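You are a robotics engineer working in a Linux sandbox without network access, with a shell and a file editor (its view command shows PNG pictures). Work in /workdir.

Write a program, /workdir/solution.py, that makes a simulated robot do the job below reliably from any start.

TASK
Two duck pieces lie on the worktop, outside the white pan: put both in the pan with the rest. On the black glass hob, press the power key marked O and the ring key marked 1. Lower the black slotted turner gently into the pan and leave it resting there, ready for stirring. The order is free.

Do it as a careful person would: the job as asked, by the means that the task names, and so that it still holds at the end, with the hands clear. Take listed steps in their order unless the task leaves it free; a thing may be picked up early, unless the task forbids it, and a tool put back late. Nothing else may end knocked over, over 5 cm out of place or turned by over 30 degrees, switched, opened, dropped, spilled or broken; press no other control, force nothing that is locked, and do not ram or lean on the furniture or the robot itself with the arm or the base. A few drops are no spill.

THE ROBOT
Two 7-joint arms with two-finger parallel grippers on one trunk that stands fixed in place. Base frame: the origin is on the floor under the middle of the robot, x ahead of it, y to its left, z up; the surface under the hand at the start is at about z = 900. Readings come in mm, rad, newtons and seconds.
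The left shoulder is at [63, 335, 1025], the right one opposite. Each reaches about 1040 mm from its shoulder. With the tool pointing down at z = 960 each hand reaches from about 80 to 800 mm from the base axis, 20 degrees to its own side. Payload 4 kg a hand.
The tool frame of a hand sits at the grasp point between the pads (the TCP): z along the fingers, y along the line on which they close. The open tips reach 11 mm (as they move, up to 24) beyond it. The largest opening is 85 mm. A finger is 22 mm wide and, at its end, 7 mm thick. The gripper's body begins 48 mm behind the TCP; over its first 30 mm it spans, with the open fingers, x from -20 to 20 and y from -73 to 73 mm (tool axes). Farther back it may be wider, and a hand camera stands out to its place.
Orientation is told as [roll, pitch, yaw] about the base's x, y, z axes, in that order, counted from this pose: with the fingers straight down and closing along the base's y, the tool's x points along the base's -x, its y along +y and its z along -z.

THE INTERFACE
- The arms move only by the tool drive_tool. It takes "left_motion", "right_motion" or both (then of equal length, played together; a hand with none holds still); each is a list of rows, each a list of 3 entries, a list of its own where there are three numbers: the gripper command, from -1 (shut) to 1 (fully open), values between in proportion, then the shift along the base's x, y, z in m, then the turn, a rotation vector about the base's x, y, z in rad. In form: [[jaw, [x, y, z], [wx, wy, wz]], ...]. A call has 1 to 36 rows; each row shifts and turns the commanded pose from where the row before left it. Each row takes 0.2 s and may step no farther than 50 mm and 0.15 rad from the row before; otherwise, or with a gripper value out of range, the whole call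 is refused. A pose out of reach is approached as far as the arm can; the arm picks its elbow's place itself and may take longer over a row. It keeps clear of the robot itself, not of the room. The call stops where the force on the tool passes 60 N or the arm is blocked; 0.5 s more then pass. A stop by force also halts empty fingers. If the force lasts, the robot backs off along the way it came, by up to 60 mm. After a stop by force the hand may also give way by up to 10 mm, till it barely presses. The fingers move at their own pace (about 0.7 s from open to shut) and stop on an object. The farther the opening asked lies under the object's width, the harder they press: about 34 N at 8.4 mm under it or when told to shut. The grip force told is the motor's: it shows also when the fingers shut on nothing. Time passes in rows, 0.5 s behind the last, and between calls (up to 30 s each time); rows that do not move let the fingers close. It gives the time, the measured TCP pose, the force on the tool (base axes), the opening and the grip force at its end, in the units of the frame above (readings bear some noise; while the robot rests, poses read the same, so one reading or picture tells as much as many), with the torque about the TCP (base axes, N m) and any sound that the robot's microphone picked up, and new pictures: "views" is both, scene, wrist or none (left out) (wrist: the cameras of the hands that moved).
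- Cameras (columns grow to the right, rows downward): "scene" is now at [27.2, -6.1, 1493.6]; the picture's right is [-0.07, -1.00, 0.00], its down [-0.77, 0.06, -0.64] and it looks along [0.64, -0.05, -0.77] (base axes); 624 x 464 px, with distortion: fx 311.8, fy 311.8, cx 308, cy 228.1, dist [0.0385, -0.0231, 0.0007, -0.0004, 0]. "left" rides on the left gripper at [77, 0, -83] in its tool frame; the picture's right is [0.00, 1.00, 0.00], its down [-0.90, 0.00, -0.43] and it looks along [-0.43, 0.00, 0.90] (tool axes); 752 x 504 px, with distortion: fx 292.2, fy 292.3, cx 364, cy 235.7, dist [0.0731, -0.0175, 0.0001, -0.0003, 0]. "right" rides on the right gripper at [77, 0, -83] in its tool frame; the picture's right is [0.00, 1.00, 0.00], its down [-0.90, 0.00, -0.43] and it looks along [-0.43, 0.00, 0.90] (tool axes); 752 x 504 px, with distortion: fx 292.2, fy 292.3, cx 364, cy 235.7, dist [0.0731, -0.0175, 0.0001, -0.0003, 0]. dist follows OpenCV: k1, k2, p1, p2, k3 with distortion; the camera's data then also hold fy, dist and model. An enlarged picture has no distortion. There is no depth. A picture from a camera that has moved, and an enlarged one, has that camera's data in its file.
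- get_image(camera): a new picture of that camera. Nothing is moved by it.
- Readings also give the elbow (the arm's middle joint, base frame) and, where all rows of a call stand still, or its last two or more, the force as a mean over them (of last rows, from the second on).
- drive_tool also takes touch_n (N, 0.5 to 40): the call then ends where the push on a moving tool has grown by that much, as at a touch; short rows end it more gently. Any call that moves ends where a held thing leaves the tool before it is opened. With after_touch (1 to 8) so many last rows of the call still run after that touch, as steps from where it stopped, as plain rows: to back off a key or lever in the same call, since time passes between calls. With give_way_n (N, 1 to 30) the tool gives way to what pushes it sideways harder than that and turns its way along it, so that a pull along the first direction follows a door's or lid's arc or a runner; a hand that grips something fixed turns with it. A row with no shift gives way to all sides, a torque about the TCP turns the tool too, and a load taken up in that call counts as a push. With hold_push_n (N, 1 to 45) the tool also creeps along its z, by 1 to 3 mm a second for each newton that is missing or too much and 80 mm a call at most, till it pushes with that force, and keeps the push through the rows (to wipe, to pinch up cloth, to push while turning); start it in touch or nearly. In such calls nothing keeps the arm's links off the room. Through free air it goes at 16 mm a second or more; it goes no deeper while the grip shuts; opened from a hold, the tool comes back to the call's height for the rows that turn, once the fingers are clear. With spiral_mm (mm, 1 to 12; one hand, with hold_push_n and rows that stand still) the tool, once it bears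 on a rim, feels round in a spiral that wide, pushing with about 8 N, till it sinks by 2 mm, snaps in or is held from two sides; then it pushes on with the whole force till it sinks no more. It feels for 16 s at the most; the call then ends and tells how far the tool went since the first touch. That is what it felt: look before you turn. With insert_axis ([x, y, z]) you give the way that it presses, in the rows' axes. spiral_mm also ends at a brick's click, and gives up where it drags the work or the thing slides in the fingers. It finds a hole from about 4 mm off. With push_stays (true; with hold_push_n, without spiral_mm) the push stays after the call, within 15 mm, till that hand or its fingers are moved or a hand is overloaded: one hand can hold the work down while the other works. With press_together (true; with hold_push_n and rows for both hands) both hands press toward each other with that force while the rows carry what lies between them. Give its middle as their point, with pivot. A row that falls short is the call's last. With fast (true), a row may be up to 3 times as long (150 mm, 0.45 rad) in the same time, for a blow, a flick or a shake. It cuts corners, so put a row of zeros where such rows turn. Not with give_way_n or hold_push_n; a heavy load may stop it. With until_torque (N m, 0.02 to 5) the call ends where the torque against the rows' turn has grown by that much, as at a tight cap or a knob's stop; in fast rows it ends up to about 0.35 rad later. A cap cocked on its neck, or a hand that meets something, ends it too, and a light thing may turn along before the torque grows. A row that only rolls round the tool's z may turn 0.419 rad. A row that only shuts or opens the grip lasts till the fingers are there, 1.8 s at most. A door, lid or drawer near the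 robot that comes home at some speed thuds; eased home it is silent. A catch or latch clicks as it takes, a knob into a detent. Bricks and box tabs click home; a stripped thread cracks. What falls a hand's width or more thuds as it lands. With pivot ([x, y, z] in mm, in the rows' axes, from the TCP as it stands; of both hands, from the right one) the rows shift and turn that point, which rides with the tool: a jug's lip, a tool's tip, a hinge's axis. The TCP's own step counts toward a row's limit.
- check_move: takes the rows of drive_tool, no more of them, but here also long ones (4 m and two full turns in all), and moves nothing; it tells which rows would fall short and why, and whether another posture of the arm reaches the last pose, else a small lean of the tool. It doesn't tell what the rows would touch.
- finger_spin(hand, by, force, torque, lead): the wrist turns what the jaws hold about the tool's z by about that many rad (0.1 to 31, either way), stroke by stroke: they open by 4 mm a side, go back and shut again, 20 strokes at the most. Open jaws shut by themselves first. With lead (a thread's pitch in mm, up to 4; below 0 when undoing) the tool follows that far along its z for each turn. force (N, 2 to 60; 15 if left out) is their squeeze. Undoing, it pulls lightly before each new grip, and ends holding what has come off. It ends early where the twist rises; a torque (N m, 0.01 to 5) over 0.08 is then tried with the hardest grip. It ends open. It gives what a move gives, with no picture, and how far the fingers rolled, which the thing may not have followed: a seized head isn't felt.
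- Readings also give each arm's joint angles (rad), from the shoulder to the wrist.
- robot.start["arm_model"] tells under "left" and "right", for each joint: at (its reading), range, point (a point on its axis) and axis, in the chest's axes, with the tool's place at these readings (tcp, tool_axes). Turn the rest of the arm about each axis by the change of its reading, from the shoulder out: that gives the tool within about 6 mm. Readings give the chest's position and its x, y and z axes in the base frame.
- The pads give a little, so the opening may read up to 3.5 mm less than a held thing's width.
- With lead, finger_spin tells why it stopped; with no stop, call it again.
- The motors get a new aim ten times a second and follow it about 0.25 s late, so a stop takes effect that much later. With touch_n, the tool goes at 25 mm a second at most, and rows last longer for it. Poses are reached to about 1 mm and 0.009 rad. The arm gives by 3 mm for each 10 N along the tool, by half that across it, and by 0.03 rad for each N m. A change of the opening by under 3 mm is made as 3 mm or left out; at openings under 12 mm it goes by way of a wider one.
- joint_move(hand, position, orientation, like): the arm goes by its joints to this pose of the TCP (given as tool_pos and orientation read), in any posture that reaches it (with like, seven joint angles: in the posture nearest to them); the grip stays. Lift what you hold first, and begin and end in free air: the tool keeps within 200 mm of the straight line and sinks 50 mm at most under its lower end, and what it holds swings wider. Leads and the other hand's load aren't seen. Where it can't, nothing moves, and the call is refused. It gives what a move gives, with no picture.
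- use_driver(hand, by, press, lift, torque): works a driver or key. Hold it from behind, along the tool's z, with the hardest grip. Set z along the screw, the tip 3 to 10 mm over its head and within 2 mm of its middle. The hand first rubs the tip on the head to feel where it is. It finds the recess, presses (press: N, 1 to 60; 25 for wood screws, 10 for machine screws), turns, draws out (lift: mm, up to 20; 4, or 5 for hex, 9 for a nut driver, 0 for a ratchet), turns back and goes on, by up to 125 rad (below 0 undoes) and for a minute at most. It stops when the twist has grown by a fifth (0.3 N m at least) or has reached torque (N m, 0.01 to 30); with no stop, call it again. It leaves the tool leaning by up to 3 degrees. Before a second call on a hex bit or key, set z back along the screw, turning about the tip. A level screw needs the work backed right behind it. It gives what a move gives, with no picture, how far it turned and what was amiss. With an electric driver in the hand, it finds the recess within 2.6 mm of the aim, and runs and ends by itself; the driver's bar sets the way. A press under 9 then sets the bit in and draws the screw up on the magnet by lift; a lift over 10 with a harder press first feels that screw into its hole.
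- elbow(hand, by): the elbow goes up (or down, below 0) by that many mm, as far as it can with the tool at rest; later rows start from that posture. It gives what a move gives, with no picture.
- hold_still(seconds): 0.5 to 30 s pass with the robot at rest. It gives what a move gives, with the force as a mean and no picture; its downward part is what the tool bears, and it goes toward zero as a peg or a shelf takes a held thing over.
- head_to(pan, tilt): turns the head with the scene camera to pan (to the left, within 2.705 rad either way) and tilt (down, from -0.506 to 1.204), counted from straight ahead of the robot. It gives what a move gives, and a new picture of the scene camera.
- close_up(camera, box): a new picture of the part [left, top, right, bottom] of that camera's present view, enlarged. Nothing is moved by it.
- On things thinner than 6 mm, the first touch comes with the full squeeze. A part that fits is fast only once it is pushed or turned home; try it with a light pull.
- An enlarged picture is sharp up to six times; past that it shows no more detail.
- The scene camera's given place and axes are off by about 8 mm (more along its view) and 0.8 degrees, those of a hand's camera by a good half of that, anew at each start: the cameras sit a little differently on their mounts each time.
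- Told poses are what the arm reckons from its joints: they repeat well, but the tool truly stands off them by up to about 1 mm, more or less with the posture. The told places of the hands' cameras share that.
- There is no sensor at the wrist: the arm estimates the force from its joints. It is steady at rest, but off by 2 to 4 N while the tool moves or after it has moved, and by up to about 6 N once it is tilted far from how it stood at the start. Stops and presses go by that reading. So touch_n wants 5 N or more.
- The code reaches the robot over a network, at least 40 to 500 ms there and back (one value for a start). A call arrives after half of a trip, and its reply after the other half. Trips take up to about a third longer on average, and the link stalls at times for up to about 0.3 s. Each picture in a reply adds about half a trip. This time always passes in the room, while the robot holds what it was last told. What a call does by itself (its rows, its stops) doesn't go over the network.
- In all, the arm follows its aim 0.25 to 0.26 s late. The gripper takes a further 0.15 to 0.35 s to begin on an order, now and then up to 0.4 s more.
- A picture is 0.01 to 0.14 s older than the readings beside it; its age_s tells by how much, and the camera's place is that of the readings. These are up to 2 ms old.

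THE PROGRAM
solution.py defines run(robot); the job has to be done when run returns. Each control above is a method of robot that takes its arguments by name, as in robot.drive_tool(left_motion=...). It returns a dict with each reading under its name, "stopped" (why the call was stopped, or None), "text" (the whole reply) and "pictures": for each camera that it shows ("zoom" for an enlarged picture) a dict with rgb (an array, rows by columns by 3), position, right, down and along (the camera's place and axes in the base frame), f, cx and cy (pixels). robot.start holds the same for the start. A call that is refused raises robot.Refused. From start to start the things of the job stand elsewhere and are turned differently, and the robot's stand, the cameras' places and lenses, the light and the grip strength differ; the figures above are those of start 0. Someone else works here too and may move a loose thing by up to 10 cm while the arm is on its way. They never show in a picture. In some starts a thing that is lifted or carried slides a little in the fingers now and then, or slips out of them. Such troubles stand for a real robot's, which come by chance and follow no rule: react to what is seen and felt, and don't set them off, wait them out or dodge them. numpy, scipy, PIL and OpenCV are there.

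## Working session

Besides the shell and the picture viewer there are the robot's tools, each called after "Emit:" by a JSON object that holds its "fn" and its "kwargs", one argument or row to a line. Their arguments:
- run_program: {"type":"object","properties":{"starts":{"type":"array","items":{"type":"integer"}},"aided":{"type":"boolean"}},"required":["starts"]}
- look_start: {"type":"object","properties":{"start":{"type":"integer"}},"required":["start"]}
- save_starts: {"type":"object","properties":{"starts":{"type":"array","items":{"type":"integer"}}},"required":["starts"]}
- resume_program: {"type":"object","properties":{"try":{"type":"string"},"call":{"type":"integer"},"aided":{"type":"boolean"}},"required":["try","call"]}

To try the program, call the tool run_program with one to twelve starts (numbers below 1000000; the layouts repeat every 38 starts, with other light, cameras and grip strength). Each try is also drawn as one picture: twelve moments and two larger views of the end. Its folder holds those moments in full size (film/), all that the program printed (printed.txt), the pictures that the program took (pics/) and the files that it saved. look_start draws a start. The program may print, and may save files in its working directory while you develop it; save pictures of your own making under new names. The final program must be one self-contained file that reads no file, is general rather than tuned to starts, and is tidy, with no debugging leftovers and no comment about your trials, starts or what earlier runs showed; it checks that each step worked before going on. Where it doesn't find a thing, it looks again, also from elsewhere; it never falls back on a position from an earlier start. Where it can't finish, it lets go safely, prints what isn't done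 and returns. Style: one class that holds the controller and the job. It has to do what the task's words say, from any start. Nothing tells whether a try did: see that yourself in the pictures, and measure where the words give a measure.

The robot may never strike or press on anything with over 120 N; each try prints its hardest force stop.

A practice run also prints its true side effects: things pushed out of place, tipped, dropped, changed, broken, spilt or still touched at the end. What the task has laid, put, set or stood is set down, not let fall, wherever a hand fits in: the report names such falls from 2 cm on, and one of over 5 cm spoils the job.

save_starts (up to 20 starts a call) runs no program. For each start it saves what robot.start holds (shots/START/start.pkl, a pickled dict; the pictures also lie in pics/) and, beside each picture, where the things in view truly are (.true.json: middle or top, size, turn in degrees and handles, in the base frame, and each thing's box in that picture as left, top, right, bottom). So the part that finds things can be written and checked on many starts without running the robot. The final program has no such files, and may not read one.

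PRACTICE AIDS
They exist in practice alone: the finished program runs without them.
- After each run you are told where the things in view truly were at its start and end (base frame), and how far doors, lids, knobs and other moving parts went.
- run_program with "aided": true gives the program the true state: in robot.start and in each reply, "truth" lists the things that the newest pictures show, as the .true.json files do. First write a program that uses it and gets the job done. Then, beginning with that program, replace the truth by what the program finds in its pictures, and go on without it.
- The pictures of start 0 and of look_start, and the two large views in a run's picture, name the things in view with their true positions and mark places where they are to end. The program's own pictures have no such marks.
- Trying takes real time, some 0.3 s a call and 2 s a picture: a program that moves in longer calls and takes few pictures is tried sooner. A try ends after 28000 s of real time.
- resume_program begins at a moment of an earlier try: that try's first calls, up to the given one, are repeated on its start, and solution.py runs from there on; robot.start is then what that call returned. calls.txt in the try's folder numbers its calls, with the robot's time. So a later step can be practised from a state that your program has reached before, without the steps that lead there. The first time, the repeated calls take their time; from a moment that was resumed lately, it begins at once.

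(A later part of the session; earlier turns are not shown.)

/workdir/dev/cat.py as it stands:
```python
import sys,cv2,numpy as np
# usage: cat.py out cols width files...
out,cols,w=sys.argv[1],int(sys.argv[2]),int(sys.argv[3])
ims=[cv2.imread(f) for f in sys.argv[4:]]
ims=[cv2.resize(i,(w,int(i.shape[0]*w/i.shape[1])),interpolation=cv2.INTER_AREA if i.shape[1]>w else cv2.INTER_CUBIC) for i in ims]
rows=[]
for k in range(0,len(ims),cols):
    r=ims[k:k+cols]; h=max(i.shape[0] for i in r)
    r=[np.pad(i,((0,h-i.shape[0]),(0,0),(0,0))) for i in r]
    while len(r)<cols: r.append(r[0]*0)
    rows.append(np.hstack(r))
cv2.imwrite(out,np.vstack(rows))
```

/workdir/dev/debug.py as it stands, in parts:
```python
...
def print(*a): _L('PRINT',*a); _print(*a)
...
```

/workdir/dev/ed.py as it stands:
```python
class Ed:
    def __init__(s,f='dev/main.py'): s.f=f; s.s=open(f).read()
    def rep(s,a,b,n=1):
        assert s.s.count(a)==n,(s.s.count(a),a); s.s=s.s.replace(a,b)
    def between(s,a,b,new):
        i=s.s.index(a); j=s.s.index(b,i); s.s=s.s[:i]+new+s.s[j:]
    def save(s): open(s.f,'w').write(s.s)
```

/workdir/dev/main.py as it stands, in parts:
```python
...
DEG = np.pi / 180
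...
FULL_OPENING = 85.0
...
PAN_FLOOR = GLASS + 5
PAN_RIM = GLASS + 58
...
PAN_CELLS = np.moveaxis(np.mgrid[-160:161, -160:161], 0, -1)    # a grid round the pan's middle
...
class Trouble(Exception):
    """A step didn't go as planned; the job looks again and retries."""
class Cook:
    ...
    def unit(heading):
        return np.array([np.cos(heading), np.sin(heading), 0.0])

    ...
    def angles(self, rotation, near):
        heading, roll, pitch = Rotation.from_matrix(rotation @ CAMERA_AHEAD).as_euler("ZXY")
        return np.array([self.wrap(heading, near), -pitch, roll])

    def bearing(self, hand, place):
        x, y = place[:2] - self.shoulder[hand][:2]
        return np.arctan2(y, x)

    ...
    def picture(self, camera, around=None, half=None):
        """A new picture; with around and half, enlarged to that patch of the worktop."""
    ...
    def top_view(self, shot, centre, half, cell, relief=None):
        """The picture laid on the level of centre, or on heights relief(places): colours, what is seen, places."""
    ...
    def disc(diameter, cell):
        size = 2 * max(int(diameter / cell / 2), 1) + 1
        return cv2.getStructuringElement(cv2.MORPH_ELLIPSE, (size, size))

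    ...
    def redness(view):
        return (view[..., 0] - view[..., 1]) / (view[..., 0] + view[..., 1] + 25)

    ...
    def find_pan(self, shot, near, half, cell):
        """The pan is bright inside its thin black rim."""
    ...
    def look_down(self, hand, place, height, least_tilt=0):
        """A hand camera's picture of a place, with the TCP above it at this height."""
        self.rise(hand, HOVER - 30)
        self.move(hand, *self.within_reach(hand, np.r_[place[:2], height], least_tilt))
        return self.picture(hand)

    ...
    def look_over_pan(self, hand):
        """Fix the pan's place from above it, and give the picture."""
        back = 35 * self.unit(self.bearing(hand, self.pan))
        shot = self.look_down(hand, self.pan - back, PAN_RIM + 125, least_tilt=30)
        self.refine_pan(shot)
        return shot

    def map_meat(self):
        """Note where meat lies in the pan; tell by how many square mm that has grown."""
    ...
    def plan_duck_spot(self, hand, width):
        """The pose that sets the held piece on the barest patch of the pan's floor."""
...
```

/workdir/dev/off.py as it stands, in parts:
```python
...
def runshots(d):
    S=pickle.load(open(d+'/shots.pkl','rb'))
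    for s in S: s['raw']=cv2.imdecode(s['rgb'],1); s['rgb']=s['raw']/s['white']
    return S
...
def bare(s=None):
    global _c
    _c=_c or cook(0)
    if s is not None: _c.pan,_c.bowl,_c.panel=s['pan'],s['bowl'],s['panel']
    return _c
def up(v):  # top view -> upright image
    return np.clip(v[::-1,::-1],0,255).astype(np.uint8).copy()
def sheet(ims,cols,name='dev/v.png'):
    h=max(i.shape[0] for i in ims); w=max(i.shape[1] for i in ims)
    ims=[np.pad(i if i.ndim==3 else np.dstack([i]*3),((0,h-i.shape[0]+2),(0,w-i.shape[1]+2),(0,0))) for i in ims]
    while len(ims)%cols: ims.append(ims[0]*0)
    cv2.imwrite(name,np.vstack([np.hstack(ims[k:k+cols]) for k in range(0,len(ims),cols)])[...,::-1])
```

```bash
cd /workdir && cat > dev/t8.py <<'E'
from off import *
S=runshots('runs/'+sys.argv[1])
ims=[]
for s in S:
    if s['camera']!='scene' and ('over_pan' in s['caller'] or 'rests' in s['caller']) and not s['gripper'][3]:
        c=bare(s); T=[t for t in s['truth'] if 'casserole' in t['name']][0]
        v,seen,_=c.top_view(s,np.r_[T['centre'][:2],915],(190,190),.55)
        ims.append(up(v))
sheet(ims,2)
E
python3 dev/t8.py 009_start10; ls runs/009_start7/pics | head -100 | tr '\n' ' '
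```

```text
000_left.json 000_left.png 000_right.json 000_right.png 000_scene.json 000_scene.png 007_scene.json 007_scene.png 008_scene.json 008_scene.png 010_left.json 010_left.png 016_right.json 016_right.png 020_scene.json 020_scene.png 022_right.json 022_right.png 025_right.json 025_right.png 043_right.json 043_right.png 054_right.json 054_right.png 058_scene.json 058_scene.png 060_right.json 060_right.png 063_right.json 063_right.png 082_right.json 082_right.png 090_right.json 090_right.png 094_scene.json 094_scene.png 096_right.json 096_right.png 097_zoom.json 097_zoom.png 104_right.json 104_right.png 105_zoom.json 105_zoom.png 113_right.json 113_right.png 114_zoom.json 114_zoom.png 117_scene.json 117_scene.png 119_left.json 119_left.png 121_left.json 121_left.png 137_scene.json 137_scene.png 139_right.json 139_right.png 141_right.json 141_right.png 150_right.json 150_right.png 159_scene.json 159_scene.png 161_right.json 161_right.png 163_right.json 163_right.png 171_right.json 171_right.png 181_scene.json 181_scene.png 183_right.json 183_right.png 185_right.json 185_right.png 193_right.json 193_right.png 202_scene.json 202_scene.png 204_right.json 204_right.png 206_right.json 206_right.png 214_right.json 214_right.png 223_scene.json 223_scene.png 225_right.json 225_right.png 227_right.json 227_right.png 235_right.json 235_right.png 244_scene.json 244_scene.png 246_right.json 246_right.png 248_right.json 248_right.png 
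```

View /workdir/dev/v.png

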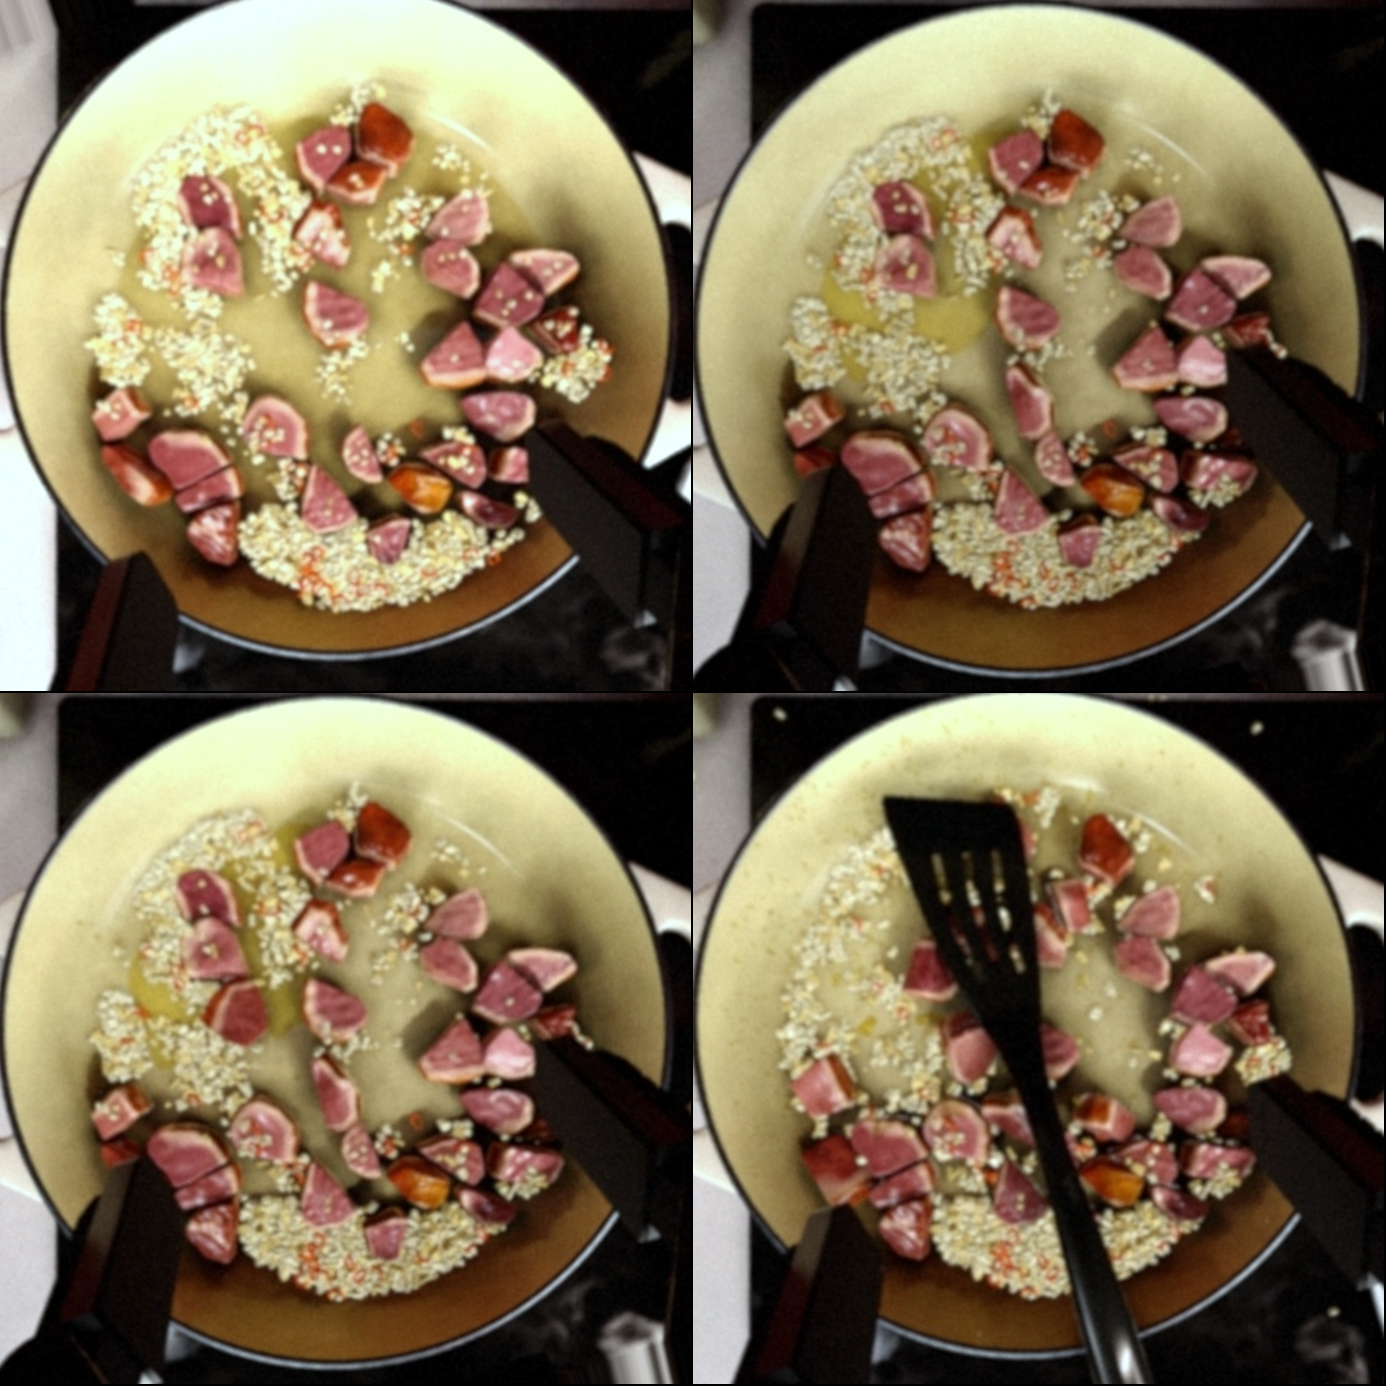

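```bash
cd /workdir && P=runs/009_start7/pics; python3 dev/cat.py dev/v.png 3 620 $P/016_right.png $P/054_right.png $P/090_right.png $P/150_right.png $P/171_right.png $P/235_right.png
```

```text
(no output)
```

View /workdir/dev/v.png

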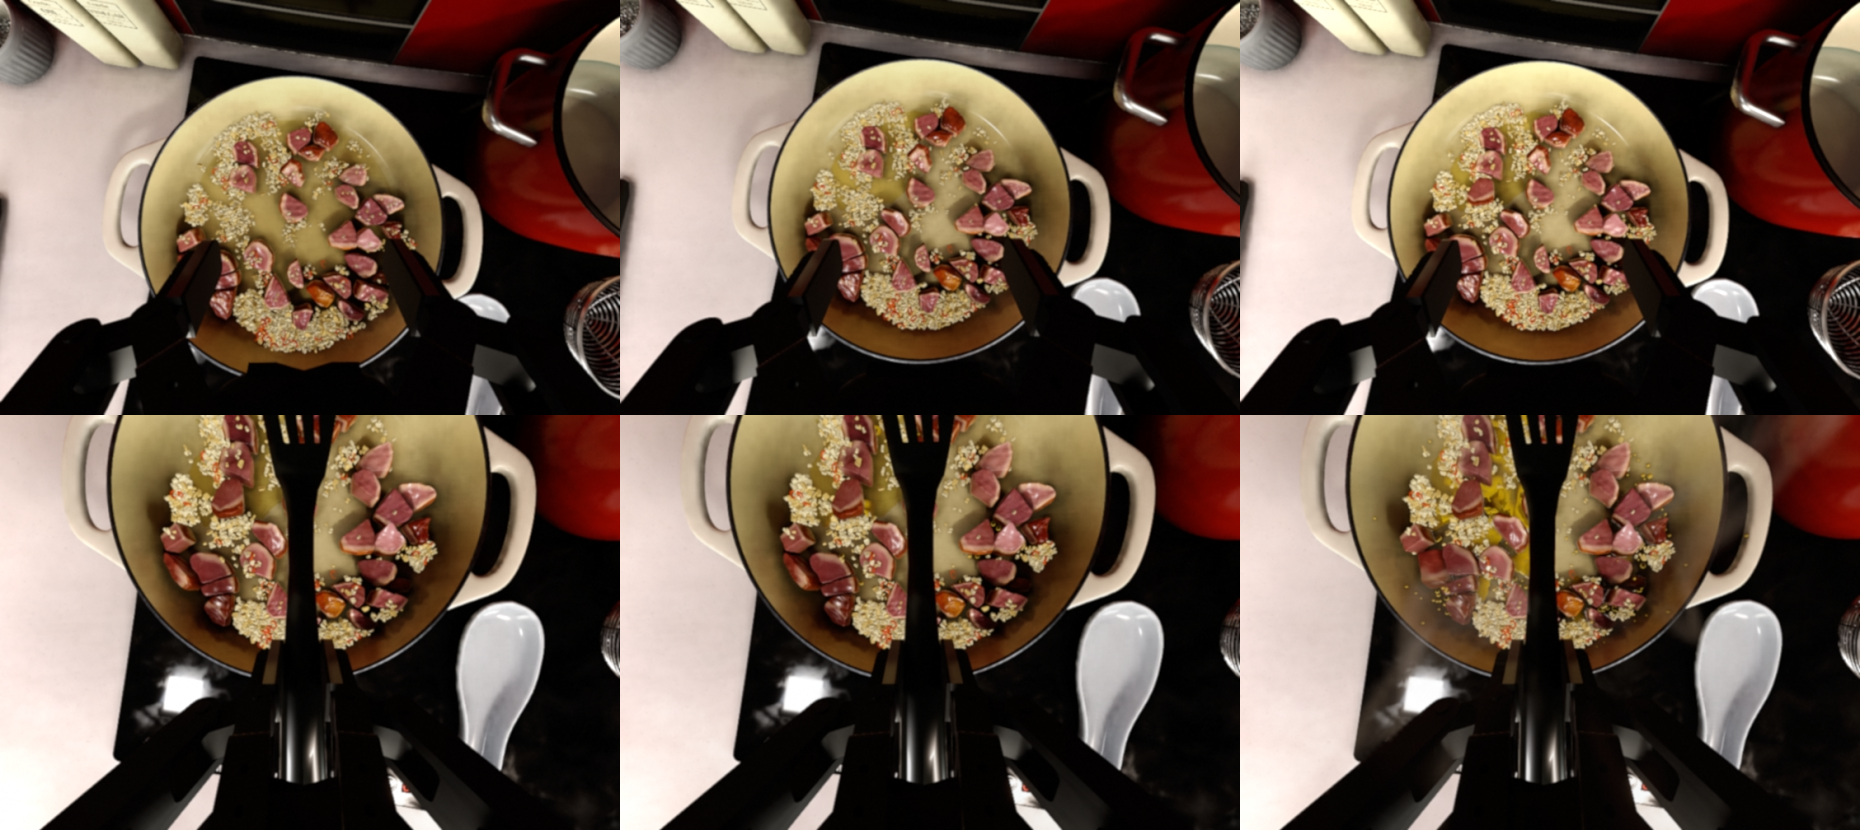

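```bash
cd /workdir; for d in runs/00[5-9]*; do echo $d $(stat -c '%y' $d/solution.py | cut -c9-19) $(ls -l --time-style=+%d_%H:%M:%S $d/pics/*.png | awk '{print $6}' | sort | sed -n '1p;$p') $(stat -c '%y' $d/film.png | cut -c9-19); done; for d in 009_start7 009_start10 009_start36 009_start1; do echo $d; for f in runs/$d/pics/*.png; do n=$(basename $f .png); echo -n "$n $(stat -c '%y' $f | cut -c12-19); "; done; echo; done; nproc; uptime
```

```text
runs/005_start2 29 23:31:26 01_00:00:00 01_00:00:00 01 00:00:00
runs/006_start2 29 23:51:16 01_00:00:00 01_00:00:00 01 00:00:00
runs/007_start0 30 00:11:30 01_00:00:00 01_00:00:00 01 00:00:00
runs/007_start10 30 00:11:31 01_00:00:00 01_00:00:00 01 00:00:00
runs/007_start2 30 00:11:30 01_00:00:00 01_00:00:00 01 00:00:00
runs/008_start10 30 00:58:42 01_00:00:00 01_00:00:00 01 00:00:00
runs/008_start2 30 00:58:42 01_00:00:00 01_00:00:00 01 00:00:00
runs/009_start1 30 01:03:42 01_00:00:00 01_00:00:00 01 00:00:00
runs/009_start10 30 01:03:42 01_00:00:00 01_00:00:00 01 00:00:00
runs/009_start3 30 01:04:03 01_00:00:00 01_00:00:00 01 00:00:00
runs/009_start30 30 01:03:42 01_00:00:00 01_00:00:00 01 00:00:00
runs/009_start36 30 01:03:42 01_00:00:00 01_00:00:00 01 00:00:00
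runs/009_start7 30 01:04:03 01_00:00:00 01_00:00:00 01 00:00:00
009_start7
000_left 00:00:00; 000_right 00:00:00; 000_scene 00:00:00; 007_scene 00:00:00; 008_scene 00:00:00; 010_left 00:00:00; 016_right 00:00:00; 020_scene 00:00:00; 022_right 00:00:00; 025_right 00:00:00; 043_right 00:00:00; 054_right 00:00:00; 058_scene 00:00:00; 060_right 00:00:00; 063_right 00:00:00; 082_right 00:00:00; 090_right 00:00:00; 094_scene 00:00:00; 096_right 00:00:00; 097_zoom 00:00:00; 104_right 00:00:00; 105_zoom 00:00:00; 113_right 00:00:00; 114_zoom 00:00:00; 117_scene 00:00:00; 119_left 00:00:00; 121_left 00:00:00; 137_scene 00:00:00; 139_right 00:00:00; 141_right 00:00:00; 150_right 00:00:00; 159_scene 00:00:00; 161_right 00:00:00; 163_right 00:00:00; 171_right 00:00:00; 181_scene 00:00:00; 183_right 00:00:00; 185_right 00:00:00; 193_right 00:00:00; 202_scene 00:00:00; 204_right 00:00:00; 206_right 00:00:00; 214_right 00:00:00; 223_scene 00:00:00; 225_right 00:00:00; 227_right 00:00:00; 235_right 00:00:00; 244_scene 00:00:00; 246_right 00:00:00; 248_right 00:00:00; 256_right 00:00:00; 264_scene 00:00:00; 266_right 00:00:00; 268_right 00:00:00; 276_right 00:00:00; 285_scene 00:00:00; 287_right 00:00:00; 289_right 00:00:00; 296_right 00:00:00; 
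009_start10
000_left 00:00:00; 000_right 00:00:00; 000_scene 00:00:00; 007_scene 00:00:00; 008_scene 00:00:00; 010_left 00:00:00; 015_right 00:00:00; 019_scene 00:00:00; 022_right 00:00:00; 024_right 00:00:00; 044_right 00:00:00; 053_right 00:00:00; 057_scene 00:00:00; 059_right 00:00:00; 062_right 00:00:00; 082_right 00:00:00; 090_right 00:00:00; 094_scene 00:00:00; 096_right 00:00:00; 097_zoom 00:00:00; 104_right 00:00:00; 105_zoom 00:00:00; 113_right 00:00:00; 114_zoom 00:00:00; 117_scene 00:00:00; 119_left 00:00:00; 121_left 00:00:00; 131_scene 00:00:00; 133_left 00:00:00; 135_left 00:00:00; 151_scene 00:00:00; 153_right 00:00:00; 155_right 00:00:00; 163_right 00:00:00; 172_right 00:00:00; 
009_start36
000_left 00:00:00; 000_right 00:00:00; 000_scene 00:00:00; 007_scene 00:00:00; 008_scene 00:00:00; 010_left 00:00:00; 016_right 00:00:00; 020_scene 00:00:00; 022_right 00:00:00; 025_right 00:00:00; 043_right 00:00:00; 052_right 00:00:00; 056_scene 00:00:00; 059_right 00:00:00; 061_right 00:00:00; 082_right 00:00:00; 090_right 00:00:00; 094_scene 00:00:00; 096_right 00:00:00; 097_zoom 00:00:00; 104_right 00:00:00; 106_zoom 00:00:00; 113_right 00:00:00; 114_zoom 00:00:00; 117_scene 00:00:00; 119_left 00:00:00; 121_left 00:00:00; 139_scene 00:00:00; 141_right 00:00:00; 143_right 00:00:00; 152_right 00:00:00; 161_right 00:00:00; 
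009_start1
000_left 00:00:00; 000_right 00:00:00; 000_scene 00:00:00; 007_scene 00:00:00; 008_scene 00:00:00; 010_left 00:00:00; 016_right 00:00:00; 020_scene 00:00:00; 022_right 00:00:00; 025_right 00:00:00; 045_right 00:00:00; 056_right 00:00:00; 060_scene 00:00:00; 062_right 00:00:00; 065_right 00:00:00; 084_right 00:00:00; 093_right 00:00:00; 097_scene 00:00:00; 099_right 00:00:00; 100_zoom 00:00:00; 107_right 00:00:00; 108_zoom 00:00:00; 116_right 00:00:00; 117_zoom 00:00:00; 120_scene 00:00:00; 122_right 00:00:00; 124_right 00:00:00; 133_right 00:00:00; 142_right 00:00:00; 
2
 09:53:20 up 11:45,  0 users,  load average: 0.06, 0.03, 0.00
```

```bash
cd /workdir && cat > dev/t9.py <<'E'
from off import *
L=[]
for d in ['007_start0','007_start2','009_start10','009_start36','009_start1']:
    for s in runshots('runs/'+d):
        if s['camera']!='scene' and 'over_pan' in s['caller'] or 'into_pan' in s['caller']:
            if not s['gripper'][3]: L.append((d,s))
ims=[];k={}
for d,s in L:
    k[d]=k.get(d,0)+1
    if k[d]>2: continue
    c=bare(s); T=[t for t in s['truth'] if 'casserole' in t['name']][0]
    v,seen,_=c.top_view(s,np.r_[T['centre'][:2],920],(120,120),1)
    g=np.log(v[...,1]+20)
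    rough=np.sqrt(cv2.GaussianBlur((g-cv2.GaussianBlur(g,(0,0),2))**2,(0,0),2))
    sm=cv2.GaussianBlur(v,(0,0),1.5)
    yellow=(sm[...,1]-sm[...,2])/(sm[...,1]+sm[...,2]+25)
    inner=np.linalg.norm(PAN_CELLS[40:-40,40:-40],axis=2)<90
    print(d,k[d],np.percentile(rough[inner],[5,15,30,50]).round(3),np.percentile(yellow[inner&(rough<.04)],[10,30,50,70,90,98]).round(2))
    ims+= [up(v),up(rough*2500),up(yellow*700)]
sheet(ims,6)
E
python3 dev/t9.py
```

```text
007_start0 1 [0.008 0.02  0.044 0.075] [0.19 0.2  0.21 0.23 0.25 0.27]
007_start0 2 [0.013 0.028 0.052 0.084] [0.13 0.14 0.15 0.18 0.29 0.34]
007_start2 1 [0.008 0.028 0.06  0.098] [0.18 0.19 0.19 0.2  0.24 0.25]
007_start2 2 [0.015 0.037 0.067 0.102] [0.13 0.13 0.14 0.18 0.28 0.29]
009_start10 1 [0.01  0.023 0.047 0.072] [0.19 0.21 0.22 0.24 0.26 0.28]
009_start10 2 [0.014 0.028 0.049 0.077] [0.14 0.16 0.17 0.2  0.3  0.33]
009_start36 1 [0.008 0.026 0.058 0.098] [0.18 0.18 0.19 0.2  0.24 0.27]
009_start36 2 [0.016 0.039 0.074 0.114] [0.13 0.13 0.14 0.18 0.27 0.29]
009_start1 1 [0.011 0.022 0.05  0.08 ] [0.2  0.21 0.22 0.23 0.25 0.27]
009_start1 2 [0.017 0.031 0.057 0.087] [0.13 0.14 0.16 0.19 0.31 0.35]
```

View /workdir/dev/v.png

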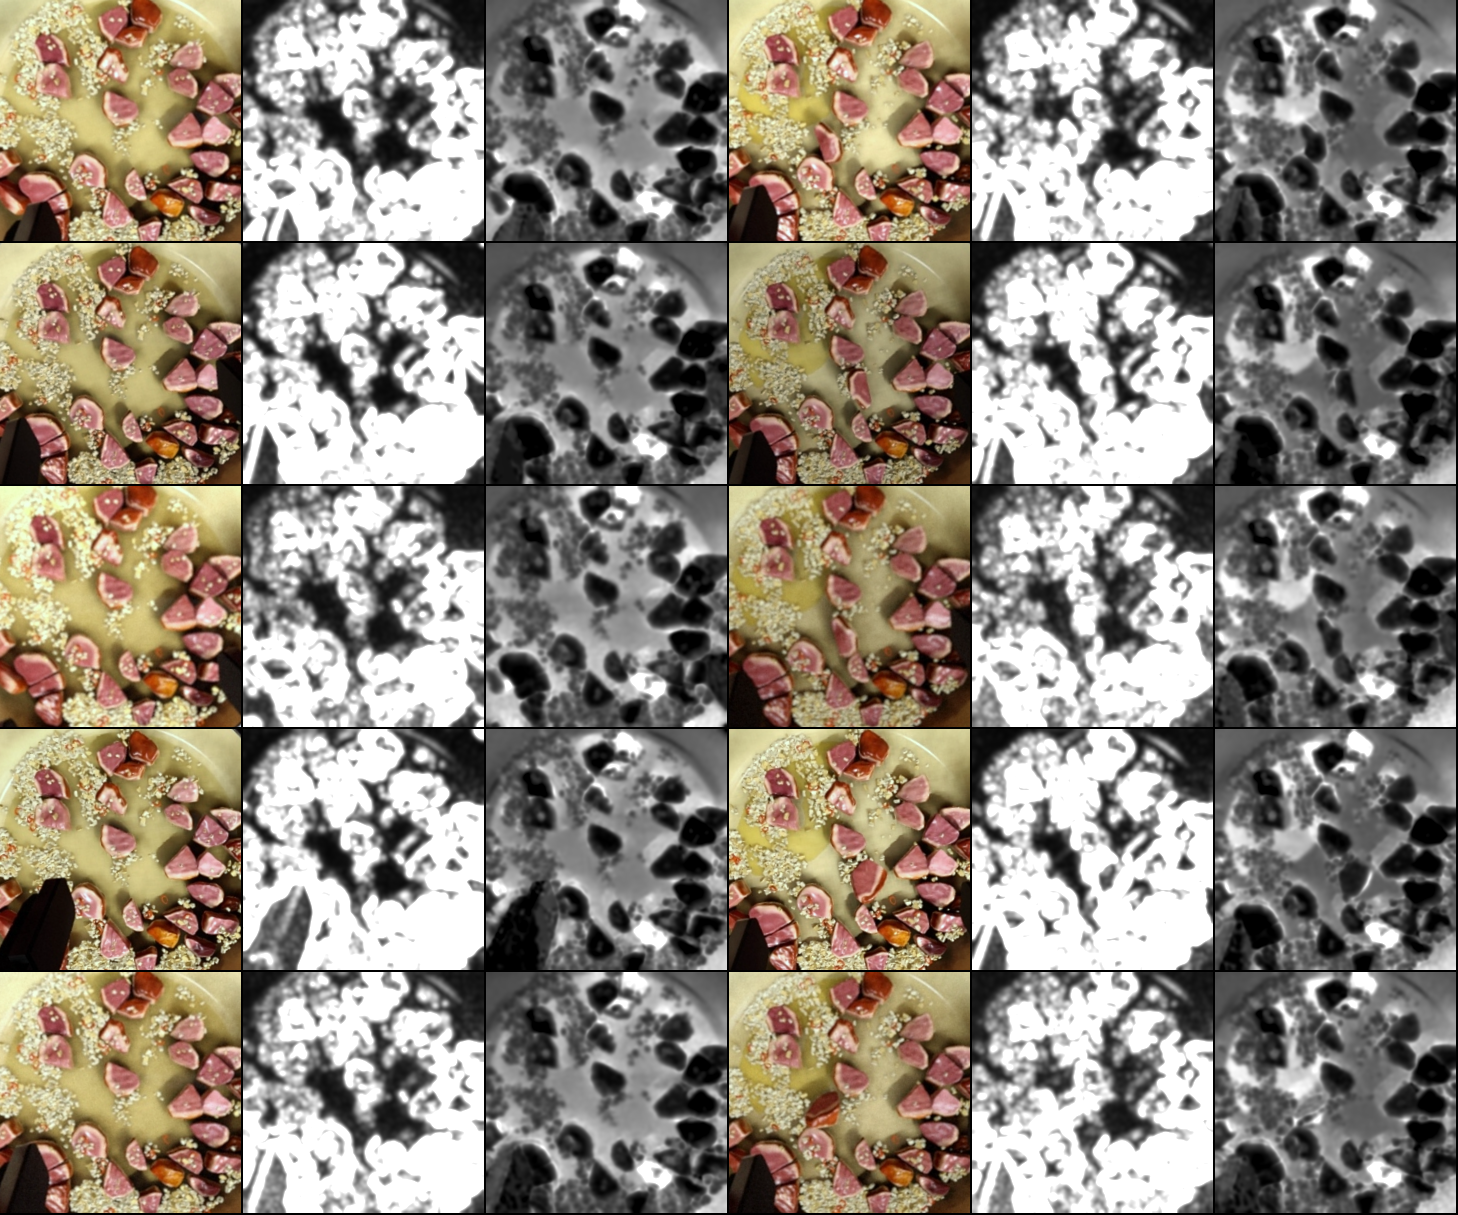

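```bash
cd /workdir && python3 - <<'E'
import sys; sys.path.insert(0,'dev')
from ed import Ed
e=Ed(); rep=e.rep; between=e.between
rep('joints[0] + joints[2] + joints[6]','joints[0] - joints[2] + joints[6]')
rep('''        self.meat = None                # where meat lies in the pan, over PAN_CELLS
''','''        self.meat = self.loose = None   # maps over PAN_CELLS: the meat, and nearness to grains and oil
''')
between('    def look_over_pan','    # ------------------------------------------------------------------ the duck pieces','''    def look_over_pan(self, hand, back=35.0, least_tilt=30):
        """Fix the pan's place from above it, and give the picture."""
        place = self.pan - back * self.unit(self.bearing(hand, self.pan))
        shot = self.look_down(hand, place, PAN_RIM + 125, least_tilt)
        score, pan, _ = self.find_pan(shot, self.pan, (290, 290), 1.5)
        if score < 0.2:
            raise Trouble("the pan's rim isn't in view")
        self.pan = pan
        return shot

    def map_pan(self):
        """Note what lies where in the pan; tell by how many square mm the meat has grown."""
        self.opening[self.main] = FULL_OPENING
        shot = self.look_over_pan(self.main)
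        view, seen, _ = self.top_view(shot, np.r_[self.pan[:2], PAN_FLOOR + 17], (160, 160), 1)
        floor = np.linalg.norm(PAN_CELLS, axis=2) < 122
        smooth = cv2.GaussianBlur(view, (0, 0), 1)
        meat = (self.redness(smooth) > 0.13).astype(np.uint8)
        meat = cv2.morphologyEx(meat, cv2.MORPH_CLOSE, self.disc(3, 1))
        meat = cv2.morphologyEx(meat, cv2.MORPH_OPEN, self.disc(9, 1))
        before, self.meat = self.meat, ((meat > 0) | ~seen) & floor

        between = floor & ~ndimage.binary_dilation(self.meat, self.disc(11, 1))
        level = np.log(view[..., 1] + 20)
        rough = np.sqrt(cv2.GaussianBlur((level - cv2.GaussianBlur(level, (0, 0), 2)) ** 2, (0, 0), 2))
        grains = between & (rough > 0.045)
        yellow = self.redness(smooth[..., 1:])
        oil = between & (self.redness(smooth) < 0.08) & (yellow > np.percentile(yellow[between & ~grains], 25) + 0.1)
        oil = ndimage.binary_opening(oil, self.disc(9, 1))
        self.loose = (0.15 * grains + 1.2 * ndimage.gaussian_filter(1.0 * grains, 22)
                      + 1.5 * ndimage.binary_dilation(oil, self.disc(30, 1)))
        if before is None:
            return 0
        return int(ndimage.binary_opening(self.meat & ~before, self.disc(9, 1)).sum())

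''')
between('    def refine_pan','    def look_over_pan','')
rep('self.map_meat()','self.map_pan()',2)
rep('''"""The pose that sets the held piece on the barest patch of the pan's floor."""''','''"""The pose that sets the held piece on bare floor, away from the grains and oil that it would stir up."""''')
rep('''crowd = (taken + 0.2 * np.exp(''','''crowd = (taken + self.loose + 0.2 * np.exp(''')
e.save()
E
cat > dev/t10.py <<'E'
from off import *
ims=[]
for d in ['007_start0','007_start2','007_start10','009_start10','009_start36','009_start1']:
    L=[s for s in runshots('runs/'+d) if s['camera']!='scene' and 'over_pan' in s['caller'] and not s['gripper'][3]][:2]
    c=bare(L[0]); c.main='right'; c.meat=None
    T=[t for t in L[0]['truth'] if 'casserole' in t['name']][0]
    for k,s in enumerate(L):
        c.pan=np.r_[T['centre'][:2],963.]
        c.look_down=lambda *a,s=s:s
        g=c.map_pan()
        v=c.top_view(s,np.r_[c.pan[:2],920],(160,160),1)[0]
        v=np.clip(v,0,255).astype(np.uint8).copy()
        out=[]
        for w in (20,29):
            p,R=c.plan_duck_spot('right',w); q=(p+11*R[:,2]-c.pan)[:2]; a=c.angles(R,0)/DEG
            out.append((q.round().tolist(),a.round()[:2].tolist()))
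            cv2.circle(v,(int(q[1]+160),int(q[0]+160)),w//2,(0,0,255),2)
        print(d,k,g,out)
        ims+=[up(v)[30:-30,30:-30],up(np.dstack([c.meat*200,c.loose*130,c.loose*0]))[30:-30,30:-30]]
sheet(ims,4)
E
python3 dev/t10.py
```

```text
007_start0 0 0 [([9.0, -38.0], [43.0, 30.0]), ([-35.0, -38.0], [-2.0, 20.0])]
007_start0 1 1560 [([9.0, -38.0], [43.0, 30.0]), ([8.0, -37.0], [43.0, 30.0])]
007_start2 0 0 [([-28.0, -26.0], [16.0, 25.0]), ([-26.0, -29.0], [-14.0, 25.0])]
007_start2 1 622 [([9.0, -35.0], [46.0, 35.0]), ([9.0, -35.0], [46.0, 35.0])]
007_start10 0 0 [([-30.0, -28.0], [17.0, 25.0]), ([-30.0, -29.0], [2.0, 25.0])]
007_start10 1 1362 [([-26.0, -28.0], [17.0, 25.0]), ([-26.0, -31.0], [2.0, 25.0])]
009_start10 0 0 [([-30.0, -28.0], [17.0, 25.0]), ([-29.0, -31.0], [-13.0, 25.0])]
009_start10 1 1369 [([-29.0, -29.0], [17.0, 25.0]), ([-28.0, -32.0], [2.0, 25.0])]
009_start36 0 0 [([-27.0, -28.0], [25.0, 15.0]), ([-27.0, -31.0], [-5.0, 15.0])]
009_start36 1 2056 [([12.0, -36.0], [55.0, 25.0]), ([12.0, -36.0], [55.0, 25.0])]
009_start1 0 0 [([-33.0, -38.0], [-2.0, 20.0]), ([-33.0, -35.0], [-2.0, 20.0])]
009_start1 1 1418 [([10.0, -36.0], [43.0, 35.0]), ([8.0, -35.0], [43.0, 30.0])]
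```

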